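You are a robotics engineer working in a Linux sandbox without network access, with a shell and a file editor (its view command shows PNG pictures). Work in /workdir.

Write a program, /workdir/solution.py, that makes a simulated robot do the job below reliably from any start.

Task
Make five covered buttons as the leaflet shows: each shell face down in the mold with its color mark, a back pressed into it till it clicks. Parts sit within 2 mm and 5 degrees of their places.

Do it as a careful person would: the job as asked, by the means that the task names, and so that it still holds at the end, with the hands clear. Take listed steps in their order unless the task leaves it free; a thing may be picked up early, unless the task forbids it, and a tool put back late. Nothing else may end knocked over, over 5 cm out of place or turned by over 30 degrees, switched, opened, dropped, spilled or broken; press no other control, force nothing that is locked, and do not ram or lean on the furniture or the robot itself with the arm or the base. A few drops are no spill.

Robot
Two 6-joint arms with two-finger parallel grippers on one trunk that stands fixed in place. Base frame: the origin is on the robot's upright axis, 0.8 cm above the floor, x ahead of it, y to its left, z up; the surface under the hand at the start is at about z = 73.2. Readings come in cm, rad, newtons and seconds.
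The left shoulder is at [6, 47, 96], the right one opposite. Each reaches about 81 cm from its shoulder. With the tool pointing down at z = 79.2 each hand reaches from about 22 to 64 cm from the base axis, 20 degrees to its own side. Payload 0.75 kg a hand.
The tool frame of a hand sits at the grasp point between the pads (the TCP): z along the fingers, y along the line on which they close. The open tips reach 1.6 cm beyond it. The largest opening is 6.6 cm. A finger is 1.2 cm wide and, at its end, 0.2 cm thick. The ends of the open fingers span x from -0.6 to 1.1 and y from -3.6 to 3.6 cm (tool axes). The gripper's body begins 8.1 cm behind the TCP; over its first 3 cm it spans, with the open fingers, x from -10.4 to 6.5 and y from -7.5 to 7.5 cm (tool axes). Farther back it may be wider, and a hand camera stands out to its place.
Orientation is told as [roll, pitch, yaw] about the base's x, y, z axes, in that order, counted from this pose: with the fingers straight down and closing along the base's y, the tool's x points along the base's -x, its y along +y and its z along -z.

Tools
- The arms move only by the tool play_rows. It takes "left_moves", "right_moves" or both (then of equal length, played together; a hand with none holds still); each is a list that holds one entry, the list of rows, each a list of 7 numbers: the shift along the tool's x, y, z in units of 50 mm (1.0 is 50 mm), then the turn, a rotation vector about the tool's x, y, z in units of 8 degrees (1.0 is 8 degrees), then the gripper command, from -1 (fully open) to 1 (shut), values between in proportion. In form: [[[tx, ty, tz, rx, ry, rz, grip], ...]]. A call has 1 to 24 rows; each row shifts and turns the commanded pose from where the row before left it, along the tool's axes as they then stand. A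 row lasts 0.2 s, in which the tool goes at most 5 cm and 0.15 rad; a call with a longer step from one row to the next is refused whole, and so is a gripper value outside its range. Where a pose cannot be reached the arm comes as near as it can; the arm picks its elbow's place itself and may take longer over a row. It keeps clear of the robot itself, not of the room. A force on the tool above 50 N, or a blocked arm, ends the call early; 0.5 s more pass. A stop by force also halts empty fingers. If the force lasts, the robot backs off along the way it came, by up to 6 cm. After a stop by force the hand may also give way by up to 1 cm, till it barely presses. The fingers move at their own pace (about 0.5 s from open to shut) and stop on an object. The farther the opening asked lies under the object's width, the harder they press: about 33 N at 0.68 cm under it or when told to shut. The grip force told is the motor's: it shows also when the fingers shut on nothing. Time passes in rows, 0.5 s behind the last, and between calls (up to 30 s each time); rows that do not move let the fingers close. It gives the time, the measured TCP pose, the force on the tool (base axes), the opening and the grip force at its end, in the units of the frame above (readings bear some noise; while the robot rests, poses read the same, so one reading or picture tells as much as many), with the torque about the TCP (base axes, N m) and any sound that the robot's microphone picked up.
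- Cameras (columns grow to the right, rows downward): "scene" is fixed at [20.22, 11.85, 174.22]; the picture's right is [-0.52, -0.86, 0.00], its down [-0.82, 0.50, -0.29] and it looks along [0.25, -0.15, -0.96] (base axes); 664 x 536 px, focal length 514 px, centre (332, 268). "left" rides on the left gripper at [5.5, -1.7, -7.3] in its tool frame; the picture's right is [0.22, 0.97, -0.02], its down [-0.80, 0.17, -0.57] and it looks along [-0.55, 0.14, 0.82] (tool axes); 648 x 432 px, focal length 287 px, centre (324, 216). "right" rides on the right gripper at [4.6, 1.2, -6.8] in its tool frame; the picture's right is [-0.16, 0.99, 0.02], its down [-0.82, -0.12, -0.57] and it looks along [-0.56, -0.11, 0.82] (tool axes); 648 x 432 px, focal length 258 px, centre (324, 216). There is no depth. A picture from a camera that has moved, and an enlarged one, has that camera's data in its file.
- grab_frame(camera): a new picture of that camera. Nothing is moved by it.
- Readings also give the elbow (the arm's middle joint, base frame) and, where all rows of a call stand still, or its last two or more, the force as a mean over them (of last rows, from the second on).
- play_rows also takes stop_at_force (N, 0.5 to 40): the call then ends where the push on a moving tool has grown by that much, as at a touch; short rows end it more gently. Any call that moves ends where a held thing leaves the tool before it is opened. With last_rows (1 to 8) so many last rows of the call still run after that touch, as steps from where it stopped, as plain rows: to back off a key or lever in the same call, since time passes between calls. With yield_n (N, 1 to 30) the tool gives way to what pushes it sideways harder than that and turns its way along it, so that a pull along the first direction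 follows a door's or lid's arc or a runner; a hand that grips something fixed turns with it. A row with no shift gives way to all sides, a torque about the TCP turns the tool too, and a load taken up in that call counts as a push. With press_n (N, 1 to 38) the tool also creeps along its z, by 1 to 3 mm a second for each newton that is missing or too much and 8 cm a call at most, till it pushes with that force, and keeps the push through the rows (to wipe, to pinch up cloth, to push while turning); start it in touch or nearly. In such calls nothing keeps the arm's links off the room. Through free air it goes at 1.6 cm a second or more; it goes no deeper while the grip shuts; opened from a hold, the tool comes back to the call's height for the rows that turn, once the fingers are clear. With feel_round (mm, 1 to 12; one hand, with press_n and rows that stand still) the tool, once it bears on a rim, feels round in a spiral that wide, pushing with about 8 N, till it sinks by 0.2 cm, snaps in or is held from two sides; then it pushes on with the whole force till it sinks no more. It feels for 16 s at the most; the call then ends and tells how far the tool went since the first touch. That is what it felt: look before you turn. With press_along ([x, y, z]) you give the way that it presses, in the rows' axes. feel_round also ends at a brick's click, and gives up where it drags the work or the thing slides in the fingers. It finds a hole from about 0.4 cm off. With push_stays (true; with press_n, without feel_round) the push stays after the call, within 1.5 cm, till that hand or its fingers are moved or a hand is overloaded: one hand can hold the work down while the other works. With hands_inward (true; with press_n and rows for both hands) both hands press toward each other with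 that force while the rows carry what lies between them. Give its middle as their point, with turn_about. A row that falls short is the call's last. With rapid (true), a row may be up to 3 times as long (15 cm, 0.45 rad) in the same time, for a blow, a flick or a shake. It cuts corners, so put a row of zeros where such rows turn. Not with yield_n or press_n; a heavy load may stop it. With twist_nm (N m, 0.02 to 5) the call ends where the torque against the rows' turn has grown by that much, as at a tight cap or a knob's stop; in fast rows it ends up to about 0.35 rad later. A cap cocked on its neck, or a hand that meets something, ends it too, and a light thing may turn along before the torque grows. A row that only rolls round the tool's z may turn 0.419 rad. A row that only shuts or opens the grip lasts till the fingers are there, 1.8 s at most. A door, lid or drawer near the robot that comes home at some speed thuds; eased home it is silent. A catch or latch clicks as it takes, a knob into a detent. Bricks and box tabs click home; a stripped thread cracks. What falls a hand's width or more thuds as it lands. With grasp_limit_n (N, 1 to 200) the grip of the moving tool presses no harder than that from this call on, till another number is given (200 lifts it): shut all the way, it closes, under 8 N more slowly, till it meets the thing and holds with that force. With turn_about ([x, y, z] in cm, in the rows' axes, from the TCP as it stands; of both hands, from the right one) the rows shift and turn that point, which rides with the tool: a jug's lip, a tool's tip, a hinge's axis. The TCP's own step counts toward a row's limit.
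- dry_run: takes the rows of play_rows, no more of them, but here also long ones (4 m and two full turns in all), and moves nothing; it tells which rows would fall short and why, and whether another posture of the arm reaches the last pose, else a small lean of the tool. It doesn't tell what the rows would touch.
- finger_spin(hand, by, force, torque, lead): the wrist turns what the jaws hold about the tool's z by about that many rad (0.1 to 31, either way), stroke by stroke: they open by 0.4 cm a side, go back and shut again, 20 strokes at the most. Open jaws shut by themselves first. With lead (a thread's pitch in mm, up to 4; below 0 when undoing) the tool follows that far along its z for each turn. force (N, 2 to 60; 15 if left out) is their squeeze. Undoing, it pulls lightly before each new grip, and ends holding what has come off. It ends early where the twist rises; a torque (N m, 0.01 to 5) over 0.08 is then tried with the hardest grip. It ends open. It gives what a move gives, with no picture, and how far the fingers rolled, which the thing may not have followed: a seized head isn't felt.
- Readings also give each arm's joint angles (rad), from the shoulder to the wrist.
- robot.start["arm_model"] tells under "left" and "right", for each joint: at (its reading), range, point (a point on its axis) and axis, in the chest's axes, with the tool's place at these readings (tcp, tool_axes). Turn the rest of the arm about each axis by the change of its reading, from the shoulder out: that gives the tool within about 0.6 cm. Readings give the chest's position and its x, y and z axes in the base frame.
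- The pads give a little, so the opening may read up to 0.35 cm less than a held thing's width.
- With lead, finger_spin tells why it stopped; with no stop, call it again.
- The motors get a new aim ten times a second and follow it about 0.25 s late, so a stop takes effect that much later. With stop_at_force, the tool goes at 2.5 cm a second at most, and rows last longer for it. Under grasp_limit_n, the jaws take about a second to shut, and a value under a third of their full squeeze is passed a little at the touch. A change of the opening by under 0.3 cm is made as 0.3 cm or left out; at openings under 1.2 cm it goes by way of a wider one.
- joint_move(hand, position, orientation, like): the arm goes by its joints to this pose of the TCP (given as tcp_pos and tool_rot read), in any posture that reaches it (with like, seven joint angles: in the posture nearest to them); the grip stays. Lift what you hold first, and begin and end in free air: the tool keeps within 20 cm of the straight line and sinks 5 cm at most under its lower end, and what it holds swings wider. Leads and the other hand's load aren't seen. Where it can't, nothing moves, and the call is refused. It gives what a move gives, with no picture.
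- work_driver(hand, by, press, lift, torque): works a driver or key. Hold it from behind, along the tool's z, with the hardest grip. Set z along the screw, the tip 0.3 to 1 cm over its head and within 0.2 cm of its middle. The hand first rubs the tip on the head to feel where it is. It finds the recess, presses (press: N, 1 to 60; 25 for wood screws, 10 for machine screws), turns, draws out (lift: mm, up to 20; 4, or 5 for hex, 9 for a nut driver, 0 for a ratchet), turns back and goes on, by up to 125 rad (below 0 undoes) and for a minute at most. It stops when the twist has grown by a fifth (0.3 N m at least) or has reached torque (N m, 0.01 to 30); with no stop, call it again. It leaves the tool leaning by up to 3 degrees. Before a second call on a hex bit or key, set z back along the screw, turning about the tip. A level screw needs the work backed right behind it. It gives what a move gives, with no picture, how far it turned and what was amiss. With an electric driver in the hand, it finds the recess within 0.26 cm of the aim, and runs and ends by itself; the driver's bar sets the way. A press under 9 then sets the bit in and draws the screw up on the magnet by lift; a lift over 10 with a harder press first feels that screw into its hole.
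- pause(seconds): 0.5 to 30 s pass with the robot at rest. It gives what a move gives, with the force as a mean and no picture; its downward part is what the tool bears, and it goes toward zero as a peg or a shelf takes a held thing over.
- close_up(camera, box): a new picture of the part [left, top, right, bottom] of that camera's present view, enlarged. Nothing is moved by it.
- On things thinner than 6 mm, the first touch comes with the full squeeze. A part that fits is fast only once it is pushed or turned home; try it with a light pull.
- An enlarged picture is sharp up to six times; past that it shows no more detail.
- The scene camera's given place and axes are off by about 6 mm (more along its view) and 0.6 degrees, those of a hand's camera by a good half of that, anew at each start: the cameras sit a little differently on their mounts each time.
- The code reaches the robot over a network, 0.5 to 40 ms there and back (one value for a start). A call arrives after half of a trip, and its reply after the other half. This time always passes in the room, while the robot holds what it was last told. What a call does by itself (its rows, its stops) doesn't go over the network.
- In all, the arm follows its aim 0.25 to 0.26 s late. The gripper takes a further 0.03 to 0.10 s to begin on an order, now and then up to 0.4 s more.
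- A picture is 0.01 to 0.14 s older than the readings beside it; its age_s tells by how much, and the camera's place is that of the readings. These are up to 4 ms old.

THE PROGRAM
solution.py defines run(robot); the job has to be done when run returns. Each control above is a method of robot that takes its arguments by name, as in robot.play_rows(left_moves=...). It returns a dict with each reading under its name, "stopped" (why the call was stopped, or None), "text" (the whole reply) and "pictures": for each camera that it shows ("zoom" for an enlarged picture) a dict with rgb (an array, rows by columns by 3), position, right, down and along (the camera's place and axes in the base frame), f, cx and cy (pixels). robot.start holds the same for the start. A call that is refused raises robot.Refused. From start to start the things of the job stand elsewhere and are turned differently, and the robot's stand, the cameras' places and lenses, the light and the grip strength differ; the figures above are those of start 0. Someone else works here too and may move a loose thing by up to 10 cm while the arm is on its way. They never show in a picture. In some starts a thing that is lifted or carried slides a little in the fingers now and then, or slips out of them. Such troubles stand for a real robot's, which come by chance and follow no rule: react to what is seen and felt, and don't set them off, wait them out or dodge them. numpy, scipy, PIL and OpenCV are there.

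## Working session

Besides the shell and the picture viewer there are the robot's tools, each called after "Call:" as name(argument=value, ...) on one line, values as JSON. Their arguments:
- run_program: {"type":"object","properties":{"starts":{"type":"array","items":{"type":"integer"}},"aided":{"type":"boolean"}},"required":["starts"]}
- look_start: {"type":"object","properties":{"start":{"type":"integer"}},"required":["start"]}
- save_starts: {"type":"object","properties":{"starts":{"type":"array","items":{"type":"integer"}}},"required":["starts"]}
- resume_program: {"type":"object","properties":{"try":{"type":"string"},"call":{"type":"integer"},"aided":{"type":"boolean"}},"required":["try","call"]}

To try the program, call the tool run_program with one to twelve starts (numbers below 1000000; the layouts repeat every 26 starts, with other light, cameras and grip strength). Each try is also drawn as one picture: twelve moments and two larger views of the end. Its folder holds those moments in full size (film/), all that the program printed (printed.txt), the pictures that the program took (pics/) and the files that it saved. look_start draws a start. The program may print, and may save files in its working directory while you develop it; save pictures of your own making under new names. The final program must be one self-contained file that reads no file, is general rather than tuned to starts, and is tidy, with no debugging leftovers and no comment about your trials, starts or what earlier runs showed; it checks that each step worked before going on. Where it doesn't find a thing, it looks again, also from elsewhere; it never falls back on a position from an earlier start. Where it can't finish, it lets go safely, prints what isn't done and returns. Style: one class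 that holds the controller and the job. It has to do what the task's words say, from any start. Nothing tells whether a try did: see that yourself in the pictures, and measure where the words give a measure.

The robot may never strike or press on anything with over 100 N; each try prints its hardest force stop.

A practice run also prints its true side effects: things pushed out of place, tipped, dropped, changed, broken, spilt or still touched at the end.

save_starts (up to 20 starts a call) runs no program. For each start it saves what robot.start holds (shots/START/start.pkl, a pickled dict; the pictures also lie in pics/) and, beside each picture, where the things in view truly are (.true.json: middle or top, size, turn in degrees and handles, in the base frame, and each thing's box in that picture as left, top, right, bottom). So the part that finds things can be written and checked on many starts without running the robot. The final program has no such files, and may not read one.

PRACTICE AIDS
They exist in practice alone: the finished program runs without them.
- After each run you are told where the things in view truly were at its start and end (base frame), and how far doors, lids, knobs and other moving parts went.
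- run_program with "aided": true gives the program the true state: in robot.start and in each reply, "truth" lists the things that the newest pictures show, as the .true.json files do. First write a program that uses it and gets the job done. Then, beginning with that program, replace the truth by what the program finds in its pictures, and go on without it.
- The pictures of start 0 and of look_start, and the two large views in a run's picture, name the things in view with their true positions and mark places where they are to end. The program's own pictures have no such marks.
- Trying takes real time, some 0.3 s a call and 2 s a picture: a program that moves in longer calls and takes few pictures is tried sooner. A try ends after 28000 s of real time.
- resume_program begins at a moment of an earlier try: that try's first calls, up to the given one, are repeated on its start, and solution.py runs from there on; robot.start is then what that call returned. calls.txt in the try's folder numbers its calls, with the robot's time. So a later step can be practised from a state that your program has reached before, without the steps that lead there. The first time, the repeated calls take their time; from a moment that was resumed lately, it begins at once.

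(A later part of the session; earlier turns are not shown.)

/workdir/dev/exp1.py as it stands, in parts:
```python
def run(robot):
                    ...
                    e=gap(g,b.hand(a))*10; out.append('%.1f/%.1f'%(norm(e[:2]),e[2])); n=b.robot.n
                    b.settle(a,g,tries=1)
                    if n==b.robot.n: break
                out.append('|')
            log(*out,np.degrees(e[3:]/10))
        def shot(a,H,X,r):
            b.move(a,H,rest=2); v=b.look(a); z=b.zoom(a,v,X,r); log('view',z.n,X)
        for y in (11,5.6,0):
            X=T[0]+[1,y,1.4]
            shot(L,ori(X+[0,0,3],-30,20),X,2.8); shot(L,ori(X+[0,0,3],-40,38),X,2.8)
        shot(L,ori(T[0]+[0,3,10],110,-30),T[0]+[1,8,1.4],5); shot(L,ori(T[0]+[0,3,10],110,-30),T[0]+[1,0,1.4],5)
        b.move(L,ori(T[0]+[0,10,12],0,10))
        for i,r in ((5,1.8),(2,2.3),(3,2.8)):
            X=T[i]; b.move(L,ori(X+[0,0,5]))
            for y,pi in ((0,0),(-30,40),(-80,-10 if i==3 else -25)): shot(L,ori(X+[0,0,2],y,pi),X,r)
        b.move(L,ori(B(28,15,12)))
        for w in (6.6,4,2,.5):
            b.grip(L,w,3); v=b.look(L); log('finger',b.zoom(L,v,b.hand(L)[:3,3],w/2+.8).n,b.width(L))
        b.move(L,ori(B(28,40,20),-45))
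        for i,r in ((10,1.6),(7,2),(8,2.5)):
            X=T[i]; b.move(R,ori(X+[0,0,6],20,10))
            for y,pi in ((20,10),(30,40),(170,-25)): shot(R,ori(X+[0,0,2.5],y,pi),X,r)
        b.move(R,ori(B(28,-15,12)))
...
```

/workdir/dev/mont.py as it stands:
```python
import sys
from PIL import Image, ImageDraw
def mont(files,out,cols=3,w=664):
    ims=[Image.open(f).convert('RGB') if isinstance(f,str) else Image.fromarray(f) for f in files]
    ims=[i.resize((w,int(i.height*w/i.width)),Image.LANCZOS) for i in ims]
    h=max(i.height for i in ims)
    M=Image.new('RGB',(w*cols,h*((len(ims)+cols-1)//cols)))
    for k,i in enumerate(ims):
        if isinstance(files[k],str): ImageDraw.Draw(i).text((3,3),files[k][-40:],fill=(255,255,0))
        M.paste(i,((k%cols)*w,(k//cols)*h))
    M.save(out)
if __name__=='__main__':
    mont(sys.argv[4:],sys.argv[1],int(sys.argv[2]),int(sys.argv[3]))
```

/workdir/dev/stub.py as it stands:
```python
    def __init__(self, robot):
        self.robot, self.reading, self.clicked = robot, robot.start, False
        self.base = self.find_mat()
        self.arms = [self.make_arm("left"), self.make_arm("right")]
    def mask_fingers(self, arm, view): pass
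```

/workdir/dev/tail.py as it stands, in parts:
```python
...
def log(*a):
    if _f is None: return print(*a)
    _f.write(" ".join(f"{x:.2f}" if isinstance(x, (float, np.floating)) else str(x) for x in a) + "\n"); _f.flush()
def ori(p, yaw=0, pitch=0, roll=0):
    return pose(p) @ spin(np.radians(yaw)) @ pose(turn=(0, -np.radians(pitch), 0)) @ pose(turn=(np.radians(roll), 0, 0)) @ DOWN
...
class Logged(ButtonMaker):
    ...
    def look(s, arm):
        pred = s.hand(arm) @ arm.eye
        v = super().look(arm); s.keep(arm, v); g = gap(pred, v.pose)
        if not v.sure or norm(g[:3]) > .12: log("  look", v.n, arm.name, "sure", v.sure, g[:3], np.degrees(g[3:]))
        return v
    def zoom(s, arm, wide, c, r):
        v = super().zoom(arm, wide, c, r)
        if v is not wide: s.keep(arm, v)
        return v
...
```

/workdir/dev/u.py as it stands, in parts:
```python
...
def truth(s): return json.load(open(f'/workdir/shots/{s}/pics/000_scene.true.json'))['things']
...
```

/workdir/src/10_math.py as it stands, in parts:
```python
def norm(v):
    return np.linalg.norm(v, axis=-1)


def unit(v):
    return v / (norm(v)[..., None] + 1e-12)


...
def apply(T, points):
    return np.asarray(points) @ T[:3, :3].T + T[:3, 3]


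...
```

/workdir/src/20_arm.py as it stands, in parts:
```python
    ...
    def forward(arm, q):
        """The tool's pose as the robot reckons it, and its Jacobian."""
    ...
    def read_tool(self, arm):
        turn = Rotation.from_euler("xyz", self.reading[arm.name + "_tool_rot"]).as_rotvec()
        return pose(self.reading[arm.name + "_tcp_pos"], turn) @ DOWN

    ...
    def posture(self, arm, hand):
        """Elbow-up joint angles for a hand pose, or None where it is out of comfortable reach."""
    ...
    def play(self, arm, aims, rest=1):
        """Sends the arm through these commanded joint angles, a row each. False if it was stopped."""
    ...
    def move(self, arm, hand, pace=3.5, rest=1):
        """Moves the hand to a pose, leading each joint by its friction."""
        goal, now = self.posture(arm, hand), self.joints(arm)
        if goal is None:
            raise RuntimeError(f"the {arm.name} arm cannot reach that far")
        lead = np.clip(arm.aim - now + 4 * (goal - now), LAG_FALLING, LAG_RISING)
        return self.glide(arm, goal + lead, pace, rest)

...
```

Call:
run_program(starts=[29], aided=true)

```text
start 29: the program ran to its end; ended at 162 s after 177 calls; force stops 0; side effects: none; picture: runs/008_start29/film.png
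truly, at the start (base frame, cm): mold block middle [44.3, 3.9, 74.6], turned -82.0 degrees; button shell middle [46.4, 32.6, 75.3], turned -82.0 degrees; button shell middle [39.7, 24.2, 75.3], turned -82.0 degrees; button shell middle [54.3, 29.1, 75.3], turned -82.0 degrees; button shell middle [38.7, 31.6, 75.3], turned -82.0 degrees; button shell middle [47.4, 25.2, 75.3], turned -82.0 degrees; small button back middle [66.2, -17.0, 74.7], turned -67.0 degrees; medium button back middle [49.9, -30.1, 74.7], turned 116.0 degrees; large button back middle [62.2, -25.6, 74.7], turned -38.0 degrees; medium button back middle [41.9, -31.8, 74.5], turned 123.0 degrees; small button back middle [55.9, -28.7, 74.7], turned 131.0 degrees; shell board middle [46.3, 30.9, 73.9], turned -82.0 degrees; backs board middle [53.9, -21.8, 73.6], turned -89.0 degrees; button leaflet middle [77.0, 11.2, 85.9], turned -82.0 degrees
truly, at the end (base frame, cm): mold block middle [54.0, 6.3, 74.6], turned -86.0 degrees; button shell middle [46.4, 32.6, 75.3], turned -82.0 degrees; button shell middle [39.7, 24.2, 75.3], turned -82.0 degrees; button shell middle [54.3, 29.1, 75.3], turned -82.0 degrees; button shell middle [38.7, 31.6, 75.3], turned -82.0 degrees; button shell middle [47.4, 25.2, 75.3], turned -82.0 degrees; small button back middle [66.2, -17.0, 74.7], turned -67.0 degrees; medium button back middle [49.9, -30.1, 74.7], turned 116.0 degrees; large button back middle [62.2, -25.6, 74.7], turned -38.0 degrees; medium button back middle [41.9, -31.8, 74.5], turned 123.0 degrees; small button back middle [55.9, -28.7, 74.7], turned 131.0 degrees; shell board middle [46.3, 30.9, 73.9], turned -82.0 degrees; button leaflet middle [77.0, 11.2, 85.9], turned -82.0 degrees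; backs board middle [53.9, -21.8, 73.6], turned -89.0 degrees; yellow t-shirt middle [71.5, 47.9, 76.7], its own corners (two of the hem, then the upper outer ends) [[79.3, 49.4, 73.6], [72.2, 47.6, 73.6], [65.3, 57.0, 73.6], [77.9, 41.0, 73.6]], the middle of its top edge [62.8, 49.1, 74.0], 20% lying open; folded yellow t-shirt middle [41.0, 59.5, 76.2], turned -81.0 degrees
```

```bash
cd /workdir; d=$(ls -d runs/* | tail -1); cat $d/log.txt
```

```text
  look 1 left sure True [ 0.65 -0.73  0.05] [ 0.31 -1.06  0.94]
  look 2 right sure True [0.31 0.78 0.33] [ 0.22 -2.79 -1.2 ]
  look 6 right sure True [-0.3 -0.3 -0. ] [ 0.07 -0.24  0.07]
  look 8 right sure True [ 0.08 -0.1  -0.  ] [ 0.02  0.03 -0.05]
[ 0.01 -0.    0.01 -0.02 -0.05  0.03 -0.13 -0.04  0.8  -0.1   0.4   0.08  0.01 -0.   -0.  ] [0.   0.   0.01 0.   0.01 0.01 0.18 0.12 0.19 0.05 0.07 0.18 0.   0.   0.01]
  look 12 left sure True [-0.1   0.03 -0.08] [0.09 0.02 0.09]
  look 14 left sure True [-0.17  0.1  -0.  ] [ 0.01 -0.08  0.13]
  look 16 left sure True [ 0.15  0.14 -0.02] [-0.06 -0.07  0.05]
  look 18 left sure True [ 0.13 -0.04  0.11] [-0.11  0.12 -0.07]
[ 0.    0.    0.   -0.02 -0.01  0.02  0.31 -0.43  0.8  -0.27 -0.11  0.41  0.   -0.    0.  ] [0.   0.   0.01 0.   0.01 0.01 0.18 0.1  0.2  0.05 0.06 0.17 0.   0.   0.01]
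0.9/6.3 0.7/0.5 0.7/-0.7 0.6/-0.7 0.6/-0.7 0.6/-0.7 0.9/-0.1 1.2/0.9 | 0.7/5.1 1.0/3.0 0.4/1.6 0.4/-1.0 1.5/0.0 1.0/-0.1 0.6/-0.5 0.7/1.7 | [ 0.15 -0.64 -0.67]
0.8/5.9 1.0/0.0 1.3/-1.1 2.0/-0.7 2.5/1.9 1.4/1.1 0.4/1.0 0.3/0.5 | 0.3/5.5 0.8/1.6 1.2/-0.5 1.1/-0.5 0.8/-0.5 2.1/0.5 1.0/0.8 0.6/0.0 | [-0.42  0.47  0.18]
3.3/8.6 2.1/1.7 0.8/0.5 0.8/0.4 1.6/-0.2 2.2/-1.2 0.4/-0.5 | 0.4/4.5 0.8/3.7 2.6/2.8 0.8/0.1 0.9/-0.7 0.9/-0.2 0.9/-0.2 0.8/-0.2 | [ 0.97 -0.06 -0.47]
0.2/5.2 0.4/1.6 0.5/0.4 0.5/0.1 0.8/-1.4 0.9/-0.8 0.3/0.8 1.6/0.5 | 0.5/6.0 1.4/3.9 1.3/1.7 0.4/-1.3 1.5/-1.6 1.1/0.1 0.4/0.2 | [ 0.53 -0.84 -1.05]
0.5/5.1 1.2/-0.3 1.1/-1.5 0.0/-1.2 0.1/-1.2 0.1/-1.2 0.7/-0.4 0.6/-0.4 | 0.1/4.6 1.6/4.2 1.0/-1.8 0.9/-1.7 0.7/-1.2 0.9/-0.9 1.3/0.0 0.4/2.6 | [-0.33  0.21  0.07]
2.1/7.1 0.8/1.2 0.5/-0.1 0.4/-0.9 0.4/-0.3 0.2/1.1 0.8/0.6 0.6/1.0 | 0.7/6.0 0.7/4.4 1.1/1.9 0.3/-0.5 | [ 0.95 -0.86 -1.9 ]
1.2/7.2 1.9/-0.4 1.4/-1.2 1.2/1.5 1.7/1.4 0.7/0.8 0.7/0.8 1.0/-0.5 | 1.7/4.2 1.3/3.8 1.1/2.1 1.1/-1.4 1.5/-0.9 0.1/-0.1 | [-0.5   0.21  0.42]
0.5/6.5 0.5/1.0 0.6/0.5 0.4/-0.4 | 0.4/4.6 1.2/0.4 2.1/-1.5 2.3/2.0 1.8/1.9 0.9/1.1 0.3/1.0 0.3/1.0 | [-0.37  0.28 -0.  ]
2.2/6.7 1.2/0.8 1.0/-0.6 1.1/-0.7 1.1/-0.6 1.1/-0.6 0.4/-0.4 | 0.4/4.6 1.2/4.2 1.1/0.8 0.9/0.3 0.6/0.2 0.7/0.2 0.8/-0.7 0.8/-1.1 | [-0.01  0.54  0.19]
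2.5/6.7 0.9/0.9 0.4/-0.1 0.8/-1.0 1.1/-0.2 0.4/0.6 | 0.4/5.6 0.6/4.8 0.4/1.5 1.4/-0.0 0.6/-0.5 0.6/-0.5 0.6/-0.5 0.2/0.0 | [-0.37  0.29  0.05]
view 177 [47.81  3.71  2.9 ]
Traceback (most recent call last):
  File "solution.py", line 468, in run
    shot(L,ori(X+[0,0,3],-30,20),X,2.8); shot(L,ori(X+[0,0,3],-40,38),X,2.8)
                                         ~~~~^^^^^^^^^^^^^^^^^^^^^^^^^^^^^^^
  File "solution.py", line 465, in shot
    b.move(a,H,rest=2); v=b.look(a); z=b.zoom(a,v,X,r); log('view',z.n,X)
    ~~~~~~^^^^^^^^^^^^
  File "solution.py", line 227, in move
    raise RuntimeError(f"the {arm.name} arm cannot reach that far")
RuntimeError: the left arm cannot reach that far
```

```bash
cd /workdir; cat > dev/exp2.py <<'E'
def run(robot):
    b=Logged(robot); L,R=b.arms; a=L
    B=lambda *p: apply(b.base,(p[0],p[1],74+p[2]))
    try:
        b.move(R,ori(B(28,-40,20),45)); b.move(a,ori(B(46,6,10),-20,20),rest=3)
        for j,st in ((0,.0005),(2,.001),(3,.001),(4,.001)):
            q0=a.aim.copy(); T0,J=b.forward(a,q0); p0=b.read_tool(a)[:3,3]; out=[]; cr=[]
            for k in list(range(1,19))+list(range(17,-1,-1)):
                b.play(a,[q0+np.eye(6)[j]*st*k],0); d=b.read_tool(a)[:3,3]-p0; u=unit(J[:3,j]); out.append(int(round(d@u*100))); cr.append(int(round(norm(d-u*(d@u))*100)))
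            log(j,'step',norm(J[:3,j])*st*100,*out); log('   cross',*cr)
        q0=a.aim.copy(); p0=b.forward(a,q0)[0][:3,3]
        D=np.array([.008,-.05,.02,.015,.02,0])
        for rep in range(2):
          out=[]
          for k in range(12):
            q=q0+np.array([.0004,0,0,0,.001,0])*k*rep
            b.play(a,[q+D,q+D,q+D*.6,q+D*.3,q],1); out.append(np.round((b.read_tool(a)[:3,3]-b.forward(a,q)[0][:3,3])*100).astype(int))
          log(*out)
    except Exception: log(traceback.format_exc())
E
cat src/0*.py src/10_math.py dev/stub.py src/20_arm.py src/30_mat.py dev/tail.py dev/exp2.py > solution.py
```

```text
(no output)
```

Call:
run_program(starts=[0], aided=true)

```text
start 0: the program ran to its end; ended at 149 s after 170 calls; force stops 0; side effects: none; picture: runs/009_start0/film.png
truly, at the start (base frame, cm): mold block middle [45.6, 4.1, 74.6], turned -76.0 degrees; button shell middle [44.6, 33.1, 75.3], turned -76.0 degrees; button shell middle [38.3, 22.8, 75.3], turned -76.0 degrees; button shell middle [53.7, 30.1, 75.3], turned -76.0 degrees; button shell middle [36.3, 31.1, 75.3], turned -76.0 degrees; button shell middle [46.6, 24.8, 75.3], turned -76.0 degrees; small button back middle [65.1, -27.9, 74.8], turned -143.0 degrees; medium button back middle [62.0, -24.3, 74.8], turned -79.0 degrees; large button back middle [44.4, -16.2, 74.8], turned 115.0 degrees; medium button back middle [45.7, -28.7, 74.4], turned -116.0 degrees; small button back middle [54.5, -30.2, 74.8], turned -58.0 degrees; shell board middle [44.6, 31.1, 74.0], turned -76.0 degrees; backs board middle [57.3, -20.3, 73.7], turned -76.0 degrees
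truly, at the end (base frame, cm): mold block middle [45.6, 4.1, 74.6], turned -76.0 degrees; button shell middle [44.6, 33.1, 75.3], turned -76.0 degrees; button shell middle [38.3, 22.8, 75.3], turned -76.0 degrees; button shell middle [53.7, 30.1, 75.3], turned -76.0 degrees; button shell middle [36.3, 31.1, 75.3], turned -76.0 degrees; button shell middle [46.6, 24.8, 75.3], turned -76.0 degrees; small button back middle [65.1, -27.9, 74.8], turned -143.0 degrees; medium button back middle [62.0, -24.3, 74.8], turned -79.0 degrees; large button back middle [44.4, -16.2, 74.8], turned 115.0 degrees; medium button back middle [45.7, -28.7, 74.4], turned -116.0 degrees; small button back middle [54.5, -30.2, 74.8], turned -58.0 degrees; shell board middle [44.6, 31.1, 74.0], turned -76.0 degrees; backs board middle [57.3, -20.3, 73.7], turned -76.0 degrees; button leaflet middle [77.2, 9.6, 87.2], turned -76.0 degrees
```

```bash
cd /workdir; d=$(ls -d runs/* | tail -1); cat $d/log.txt
```

```text
0 step 2.85 -1 -1 1 1 -3 -3 -3 -3 4 4 2 9 9 9 9 19 24 27 27 27 27 27 27 27 27 27 27 27 27 21 20 7 7 7 8 8
   cross 9 9 6 6 19 19 19 20 20 20 21 21 21 21 21 43 47 48 48 48 48 48 48 48 47 47 46 46 46 27 28 31 31 31 29 29
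2 step 4.43 0 -1 6 9 9 8 8 23 23 44 54 54 64 64 76 77 77 77 77 77 77 81 69 70 62 59 59 59 55 41 41 30 25 25 25 20
   cross 0 2 5 7 7 8 8 4 4 5 8 8 11 11 9 8 8 8 8 8 8 10 10 11 10 11 11 11 10 11 11 9 8 8 8 9
3 step 1.64 0 0 0 0 0 -6 -6 -6 7 8 8 8 8 8 7 6 6 6 6 6 6 6 6 6 6 6 6 4 4 4 -3 -5 -5 -5 -6 -6
   cross 0 0 0 0 0 9 10 10 12 11 11 12 12 12 11 11 11 11 11 11 11 11 11 11 11 11 11 11 11 11 10 14 15 15 14 14
4 step 2.00 0 0 0 0 3 2 2 2 2 2 2 24 29 34 34 38 47 48 48 48 53 53 41 41 33 33 33 33 14 14 14 14 10 10 13 -15
   cross 1 0 0 0 10 10 10 10 10 10 10 15 20 23 23 23 26 26 26 26 24 24 16 16 18 18 18 18 16 16 16 16 19 19 20 12
[-32 -11   1] [-30  -8  32] [-44 -16   2] [-19  -3   8] [-25  -9  15] [-32 -22  16] [-34 -26  18] [-31  -8   7] [-39 -27  21] [-35 -29  13] [-25 -29  13] [-39 -20  27]
[-40 -10  24] [-41 -23  11] [-37 -22  22] [-28 -22  13] [-29 -17   4] [-33 -26   1] [-32 -22  20] [-32 -10   6] [-44 -15  25] [-32  -5  10] [-55  -9   6] [-34  -5  -2]
```

```bash
cd /workdir; python3 - <<'E'
s=open('dev/exp1.py').read()
i=s.index("        rng=np"); j=s.index("        def shot")
s=s[:i]+s[j:]
s=s.replace("b.move(a,H,rest=2); v=b.look(a); z=b.zoom(a,v,X,r); log('view',z.n,X)","if b.posture(a,H) is None: return log('skip')\n            b.move(a,H,rest=2); v=b.look(a); z=b.zoom(a,v,X,r); log('view',z.n,X)")
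s=s.replace("            X=T[0]+[1,y,1.4]","            b.look(L); T[0]=apply(b.base,b.robot.truth[0]['centre'])-[0,0,zt]; X=T[0]+[1,y,1.4]").replace("-40,38","-10,30").replace("(-30,40)","(10,30)").replace("(30,40)","(-10,30)")
open('dev/exp1.py','w').write(s)
E
cat src/0*.py src/10_math.py dev/stub.py src/20_arm.py src/30_mat.py dev/tail.py dev/exp1.py > solution.py
```

```text
(no output)
```

Call:
run_program(starts=[55], aided=true)

```text
start 55: the program ran to its end; ended at 137 s after 136 calls; force stops 0; side effects: none; picture: runs/010_start55/film.png
truly, at the start (base frame, cm): mold block middle [44.3, 3.9, 74.6], turned -82.0 degrees; button shell middle [46.4, 32.6, 75.3], turned -82.0 degrees; button shell middle [39.7, 24.2, 75.3], turned -82.0 degrees; button shell middle [54.3, 29.1, 75.3], turned -82.0 degrees; button shell middle [38.7, 31.6, 75.3], turned -82.0 degrees; button shell middle [47.4, 25.2, 75.3], turned -82.0 degrees; small button back middle [66.2, -17.0, 74.7], turned -67.0 degrees; medium button back middle [49.9, -30.1, 74.7], turned 116.0 degrees; large button back middle [62.2, -25.6, 74.7], turned -38.0 degrees; medium button back middle [41.9, -31.8, 74.5], turned 123.0 degrees; small button back middle [55.9, -28.7, 74.7], turned 131.0 degrees; shell board middle [46.3, 30.9, 73.9], turned -82.0 degrees; backs board middle [53.9, -21.8, 73.6], turned -89.0 degrees
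truly, at the end (base frame, cm): mold block middle [44.3, 3.9, 74.6], turned -82.0 degrees; button shell middle [46.4, 32.6, 75.3], turned -82.0 degrees; button shell middle [39.7, 24.2, 75.3], turned -82.0 degrees; button shell middle [54.3, 29.1, 75.3], turned -82.0 degrees; button shell middle [38.7, 31.6, 75.3], turned -82.0 degrees; button shell middle [47.4, 25.2, 75.3], turned -82.0 degrees; small button back middle [66.2, -17.0, 74.7], turned -67.0 degrees; medium button back middle [49.9, -30.1, 74.7], turned 116.0 degrees; large button back middle [62.2, -25.6, 74.7], turned -38.0 degrees; medium button back middle [41.9, -31.8, 74.5], turned 123.0 degrees; small button back middle [55.9, -28.7, 74.7], turned 131.0 degrees; shell board middle [46.3, 30.9, 73.9], turned -82.0 degrees; folded yellow t-shirt middle [41.0, 59.5, 76.2], turned -81.0 degrees; backs board middle [53.9, -21.8, 73.6], turned -89.0 degrees; folded yellow t-shirt middle [41.9, 60.0, 74.1], turned -84.0 degrees
```

```bash
cd /workdir; d=$(ls -d runs/* | tail -1); grep -v "look" $d/log.txt | tr '\n' ';'; grep -c "sure False" $d/log.txt; python3 dev/mont.py v/a.png 6 280 $d/pics/*zoom.png; ls $d/pics | grep zoom.png | tr '\n' ' '
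```

```text
[ 0.01 -0.    0.01 -0.02 -0.05  0.02 -0.19  0.16  0.86  0.08 -0.42  0.09 -0.   -0.    0.  ] [0.   0.   0.01 0.   0.01 0.01 0.17 0.11 0.19 0.05 0.07 0.18 0.   0.   0.01];[ 0.    0.    0.01 -0.02 -0.02  0.02  0.1  -0.11  0.97  0.04  0.1  -0.27  0.01 -0.   -0.  ] [0.   0.   0.01 0.   0.01 0.01 0.17 0.1  0.18 0.04 0.06 0.17 0.   0.   0.01];view 22 [47.93  3.27  2.9 ];view 25 [47.93  3.27  2.9 ];view 29 [47.93 -2.13  2.9 ];view 32 [47.93 -2.13  2.9 ];view 36 [47.93 -7.73  2.9 ];view 39 [47.93 -7.73  2.9 ];view 42 [47.93  0.27  2.9 ];view 45 [47.93 -7.73  2.9 ];view 50 [52.86 12.96  2.2 ];view 53 [52.86 12.96  2.2 ];view 56 [52.86 12.96  2.2 ];view 60 [45.09 13.    2.2 ];view 63 [45.09 13.    2.2 ];view 66 [45.09 13.    2.2 ];view 70 [60.22 15.89  2.2 ];view 73 [60.22 15.89  2.2 ];view 76 [60.22 15.89  2.2 ];finger 80 6.60;finger 83 3.99;finger 86 2.01;finger 89 0.60;view 94 [ 54.04 -41.6    1.6 ];view 97 [ 54.04 -41.6    1.6 ];view 101 [ 54.04 -41.6    1.6 ];view 105 [ 47.91 -42.18   1.6 ];view 108 [ 47.91 -42.18   1.6 ];view 112 [ 47.91 -42.18   1.6 ];view 116 [ 60.7  -39.37   1.6 ];view 119 [ 60.7  -39.37   1.6 ];view 123 [ 60.7  -39.37   1.6 ];finger 127 6.60;finger 130 3.99;finger 133 2.01;finger 136 0.60;0
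025_zoom.png 028_zoom.png 033_zoom.png 036_zoom.png 040_zoom.png 044_zoom.png 047_zoom.png 051_zoom.png 057_zoom.png 060_zoom.png 064_zoom.png 068_zoom.png 072_zoom.png 075_zoom.png 080_zoom.png 083_zoom.png 087_zoom.png 091_zoom.png 095_zoom.png 098_zoom.png 101_zoom.png 107_zoom.png 111_zoom.png 116_zoom.png 121_zoom.png 124_zoom.png 129_zoom.png 134_zoom.png 137_zoom.png 142_zoom.png 147_zoom.png 150_zoom.png 153_zoom.png 156_zoom.png 
```

View /workdir/v/a.png

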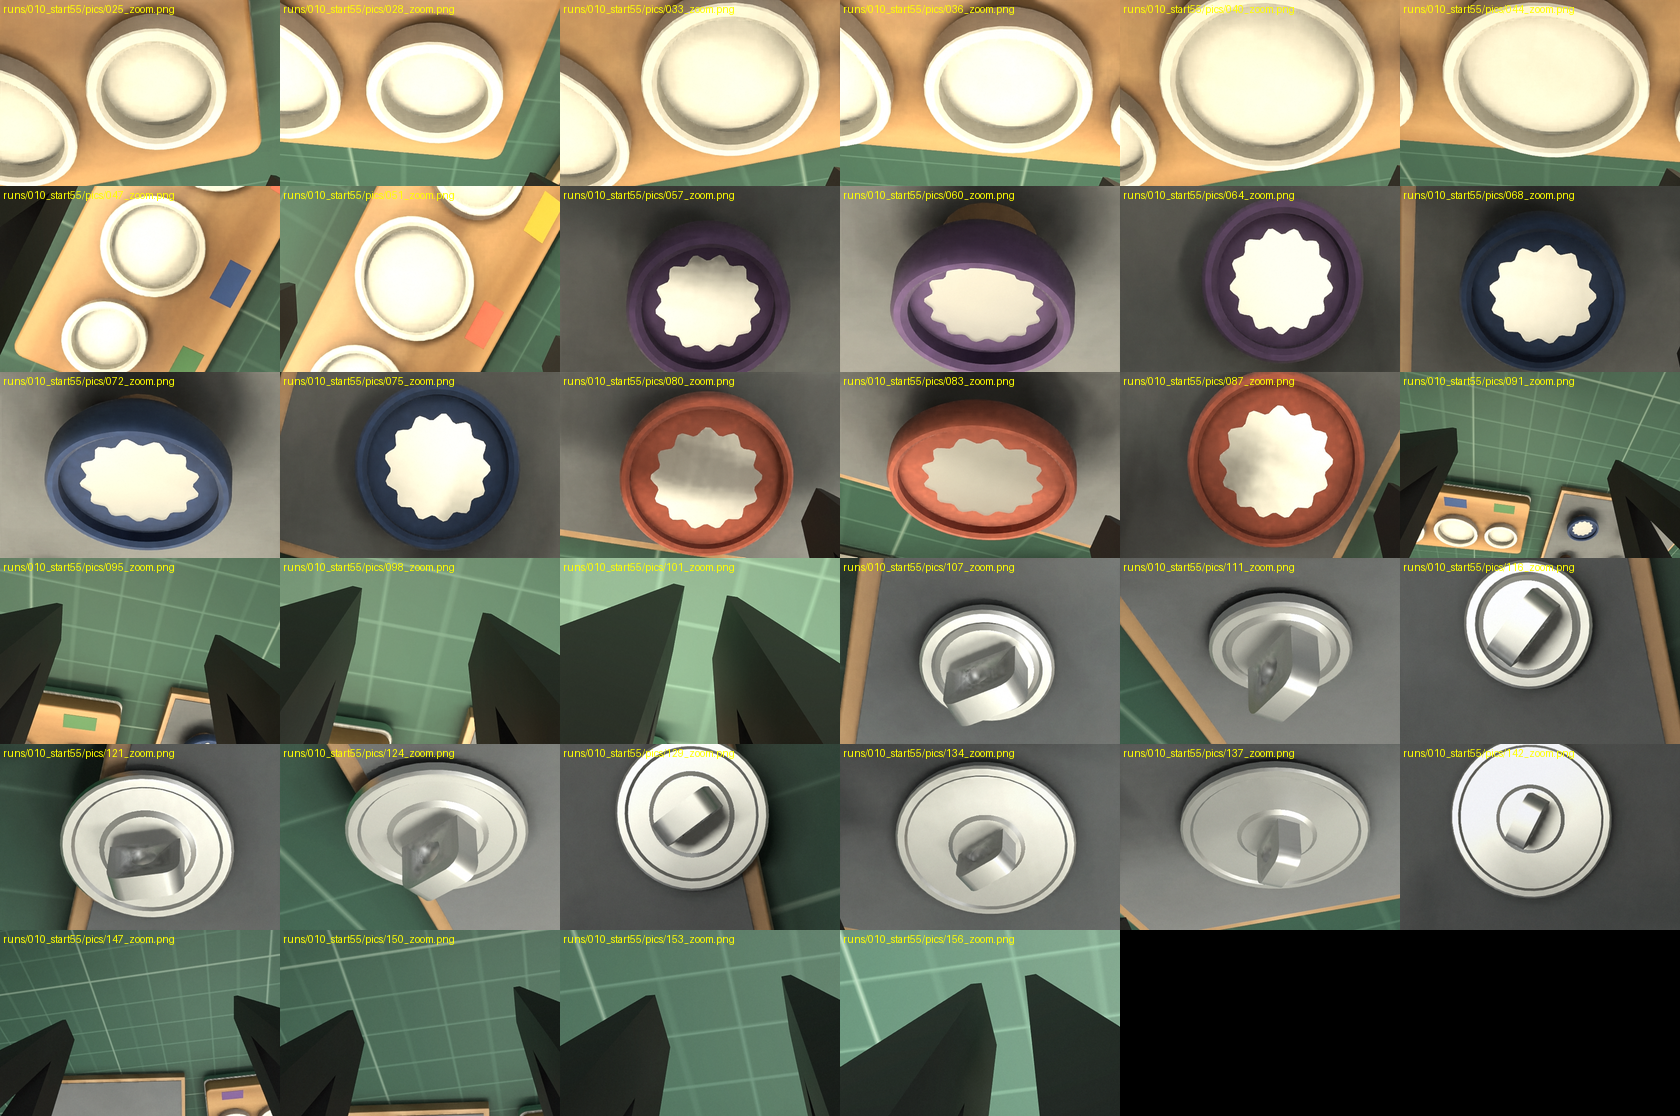

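```bash
cd /workdir && ls && ls src dev runs && cat src/00_head.py src/01_const.py src/10_math.py
```

```text
dev
pics
runs
shots
solution.py
src
start0
v
dev:
base0.py
base1.py
dv.py
exp1.py
exp2.py
grid.py
kin.py
loc5.py
mont.py
stub.py
tail.py
u.py

runs:
003_start3
004_start3
005_start3
006_start3
006_start8
007_start0
008_start29
009_start0
010_start55

src:
00_head.py
01_const.py
10_math.py
20_arm.py
30_mat.py
"""Makes five covered buttons: shells into their molds, backs pressed into the shells.

Lengths are in cm and poses are 4 x 4 matrices. The world frame is the ruled cutting mat: z = 0 on
the mat, x and y along its lines. Every hand picture is registered to these lines, which keeps both
arms calibrated. The "hand" frame has the tool's axes and lies between the very tips of the fingers.
"""
from itertools import product
from types import SimpleNamespace as Record

import cv2
import numpy as np
from scipy import ndimage
from scipy.spatial.transform import Rotation

# The mat
CELL, CELLS_PER_BOLD_LINE, MAT_HEIGHT = 2.54, 6, 74.0

# The robot
JOINTS = [0, 1, 3, 4, 5, 6]                 # the third of the seven readings is a fixed joint
FINE_JOINTS = [1, 3, 4]                     # shoulder and wrist make the last millimetres
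LAG_RISING = np.array([.003, .007, .006, .003, .006, .005])         # command minus angle, by friction
LAG_FALLING = np.array([-.003, -.023, -.005, -.003, -.008, -.005])
STIFFNESS = np.array([270, 270, 270, 70, 70, 70]) * 100.0           # N cm / rad
OPEN, TIP_BEYOND_TCP = 6.6, 1.6
DOWN = np.diag([-1.0, 1, -1, 1])
UP = np.array([0, 0, 1.0])


def norm(v):
    return np.linalg.norm(v, axis=-1)


def unit(v):
    return v / (norm(v)[..., None] + 1e-12)


def pose(shift=(0, 0, 0), turn=(0, 0, 0)):
    """The pose with this position and rotation vector."""
    T = np.eye(4)
    T[:3, :3], T[:3, 3] = cv2.Rodrigues(np.array(turn, float))[0], shift
    return T


def turn_of(T):
    return Rotation.from_matrix(T[:3, :3]).as_rotvec()


def spin(angle):
    return pose(turn=(0, 0, angle))


def inverse(T):
    return np.linalg.inv(T)


def apply(T, points):
    return np.asarray(points) @ T[:3, :3].T + T[:3, 3]


def nudged(T, step):
    """T shifted by step[:3] and turned about its own origin by step[3:], both in the outer axes."""
    moved = pose(turn=step[3:]) @ T
    moved[:3, 3] = T[:3, 3] + step[:3]
    return moved


def gap(A, B):
    """The step that nudges A into B."""
    return np.r_[B[:3, 3] - A[:3, 3], turn_of(B[:3, :3] @ A[:3, :3].T)]


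def raised(T, height):
    return pose(UP * height) @ T


def tilt_of(T):
    return np.arccos(np.clip(T[2, 2], -1, 1))


def yaw_of(T):
    return np.arctan2(T[1, 0], T[0, 0])


def project(view, points):
    local = apply(inverse(view.pose), points)
    return view.centre + view.f * local[..., :2] / np.maximum(local[..., 2:], 0.1)


def robust_step(jacobian, residual, weight, width, damping=1e-6):
    """One Gauss-Newton step that disregards residuals far beyond the width."""
    weighted = jacobian.T * (weight / (1 + (residual / width) ** 2) ** 2)
    return -np.linalg.solve(weighted @ jacobian + damping * np.eye(len(weighted)), weighted @ residual)


class ButtonMaker:
```

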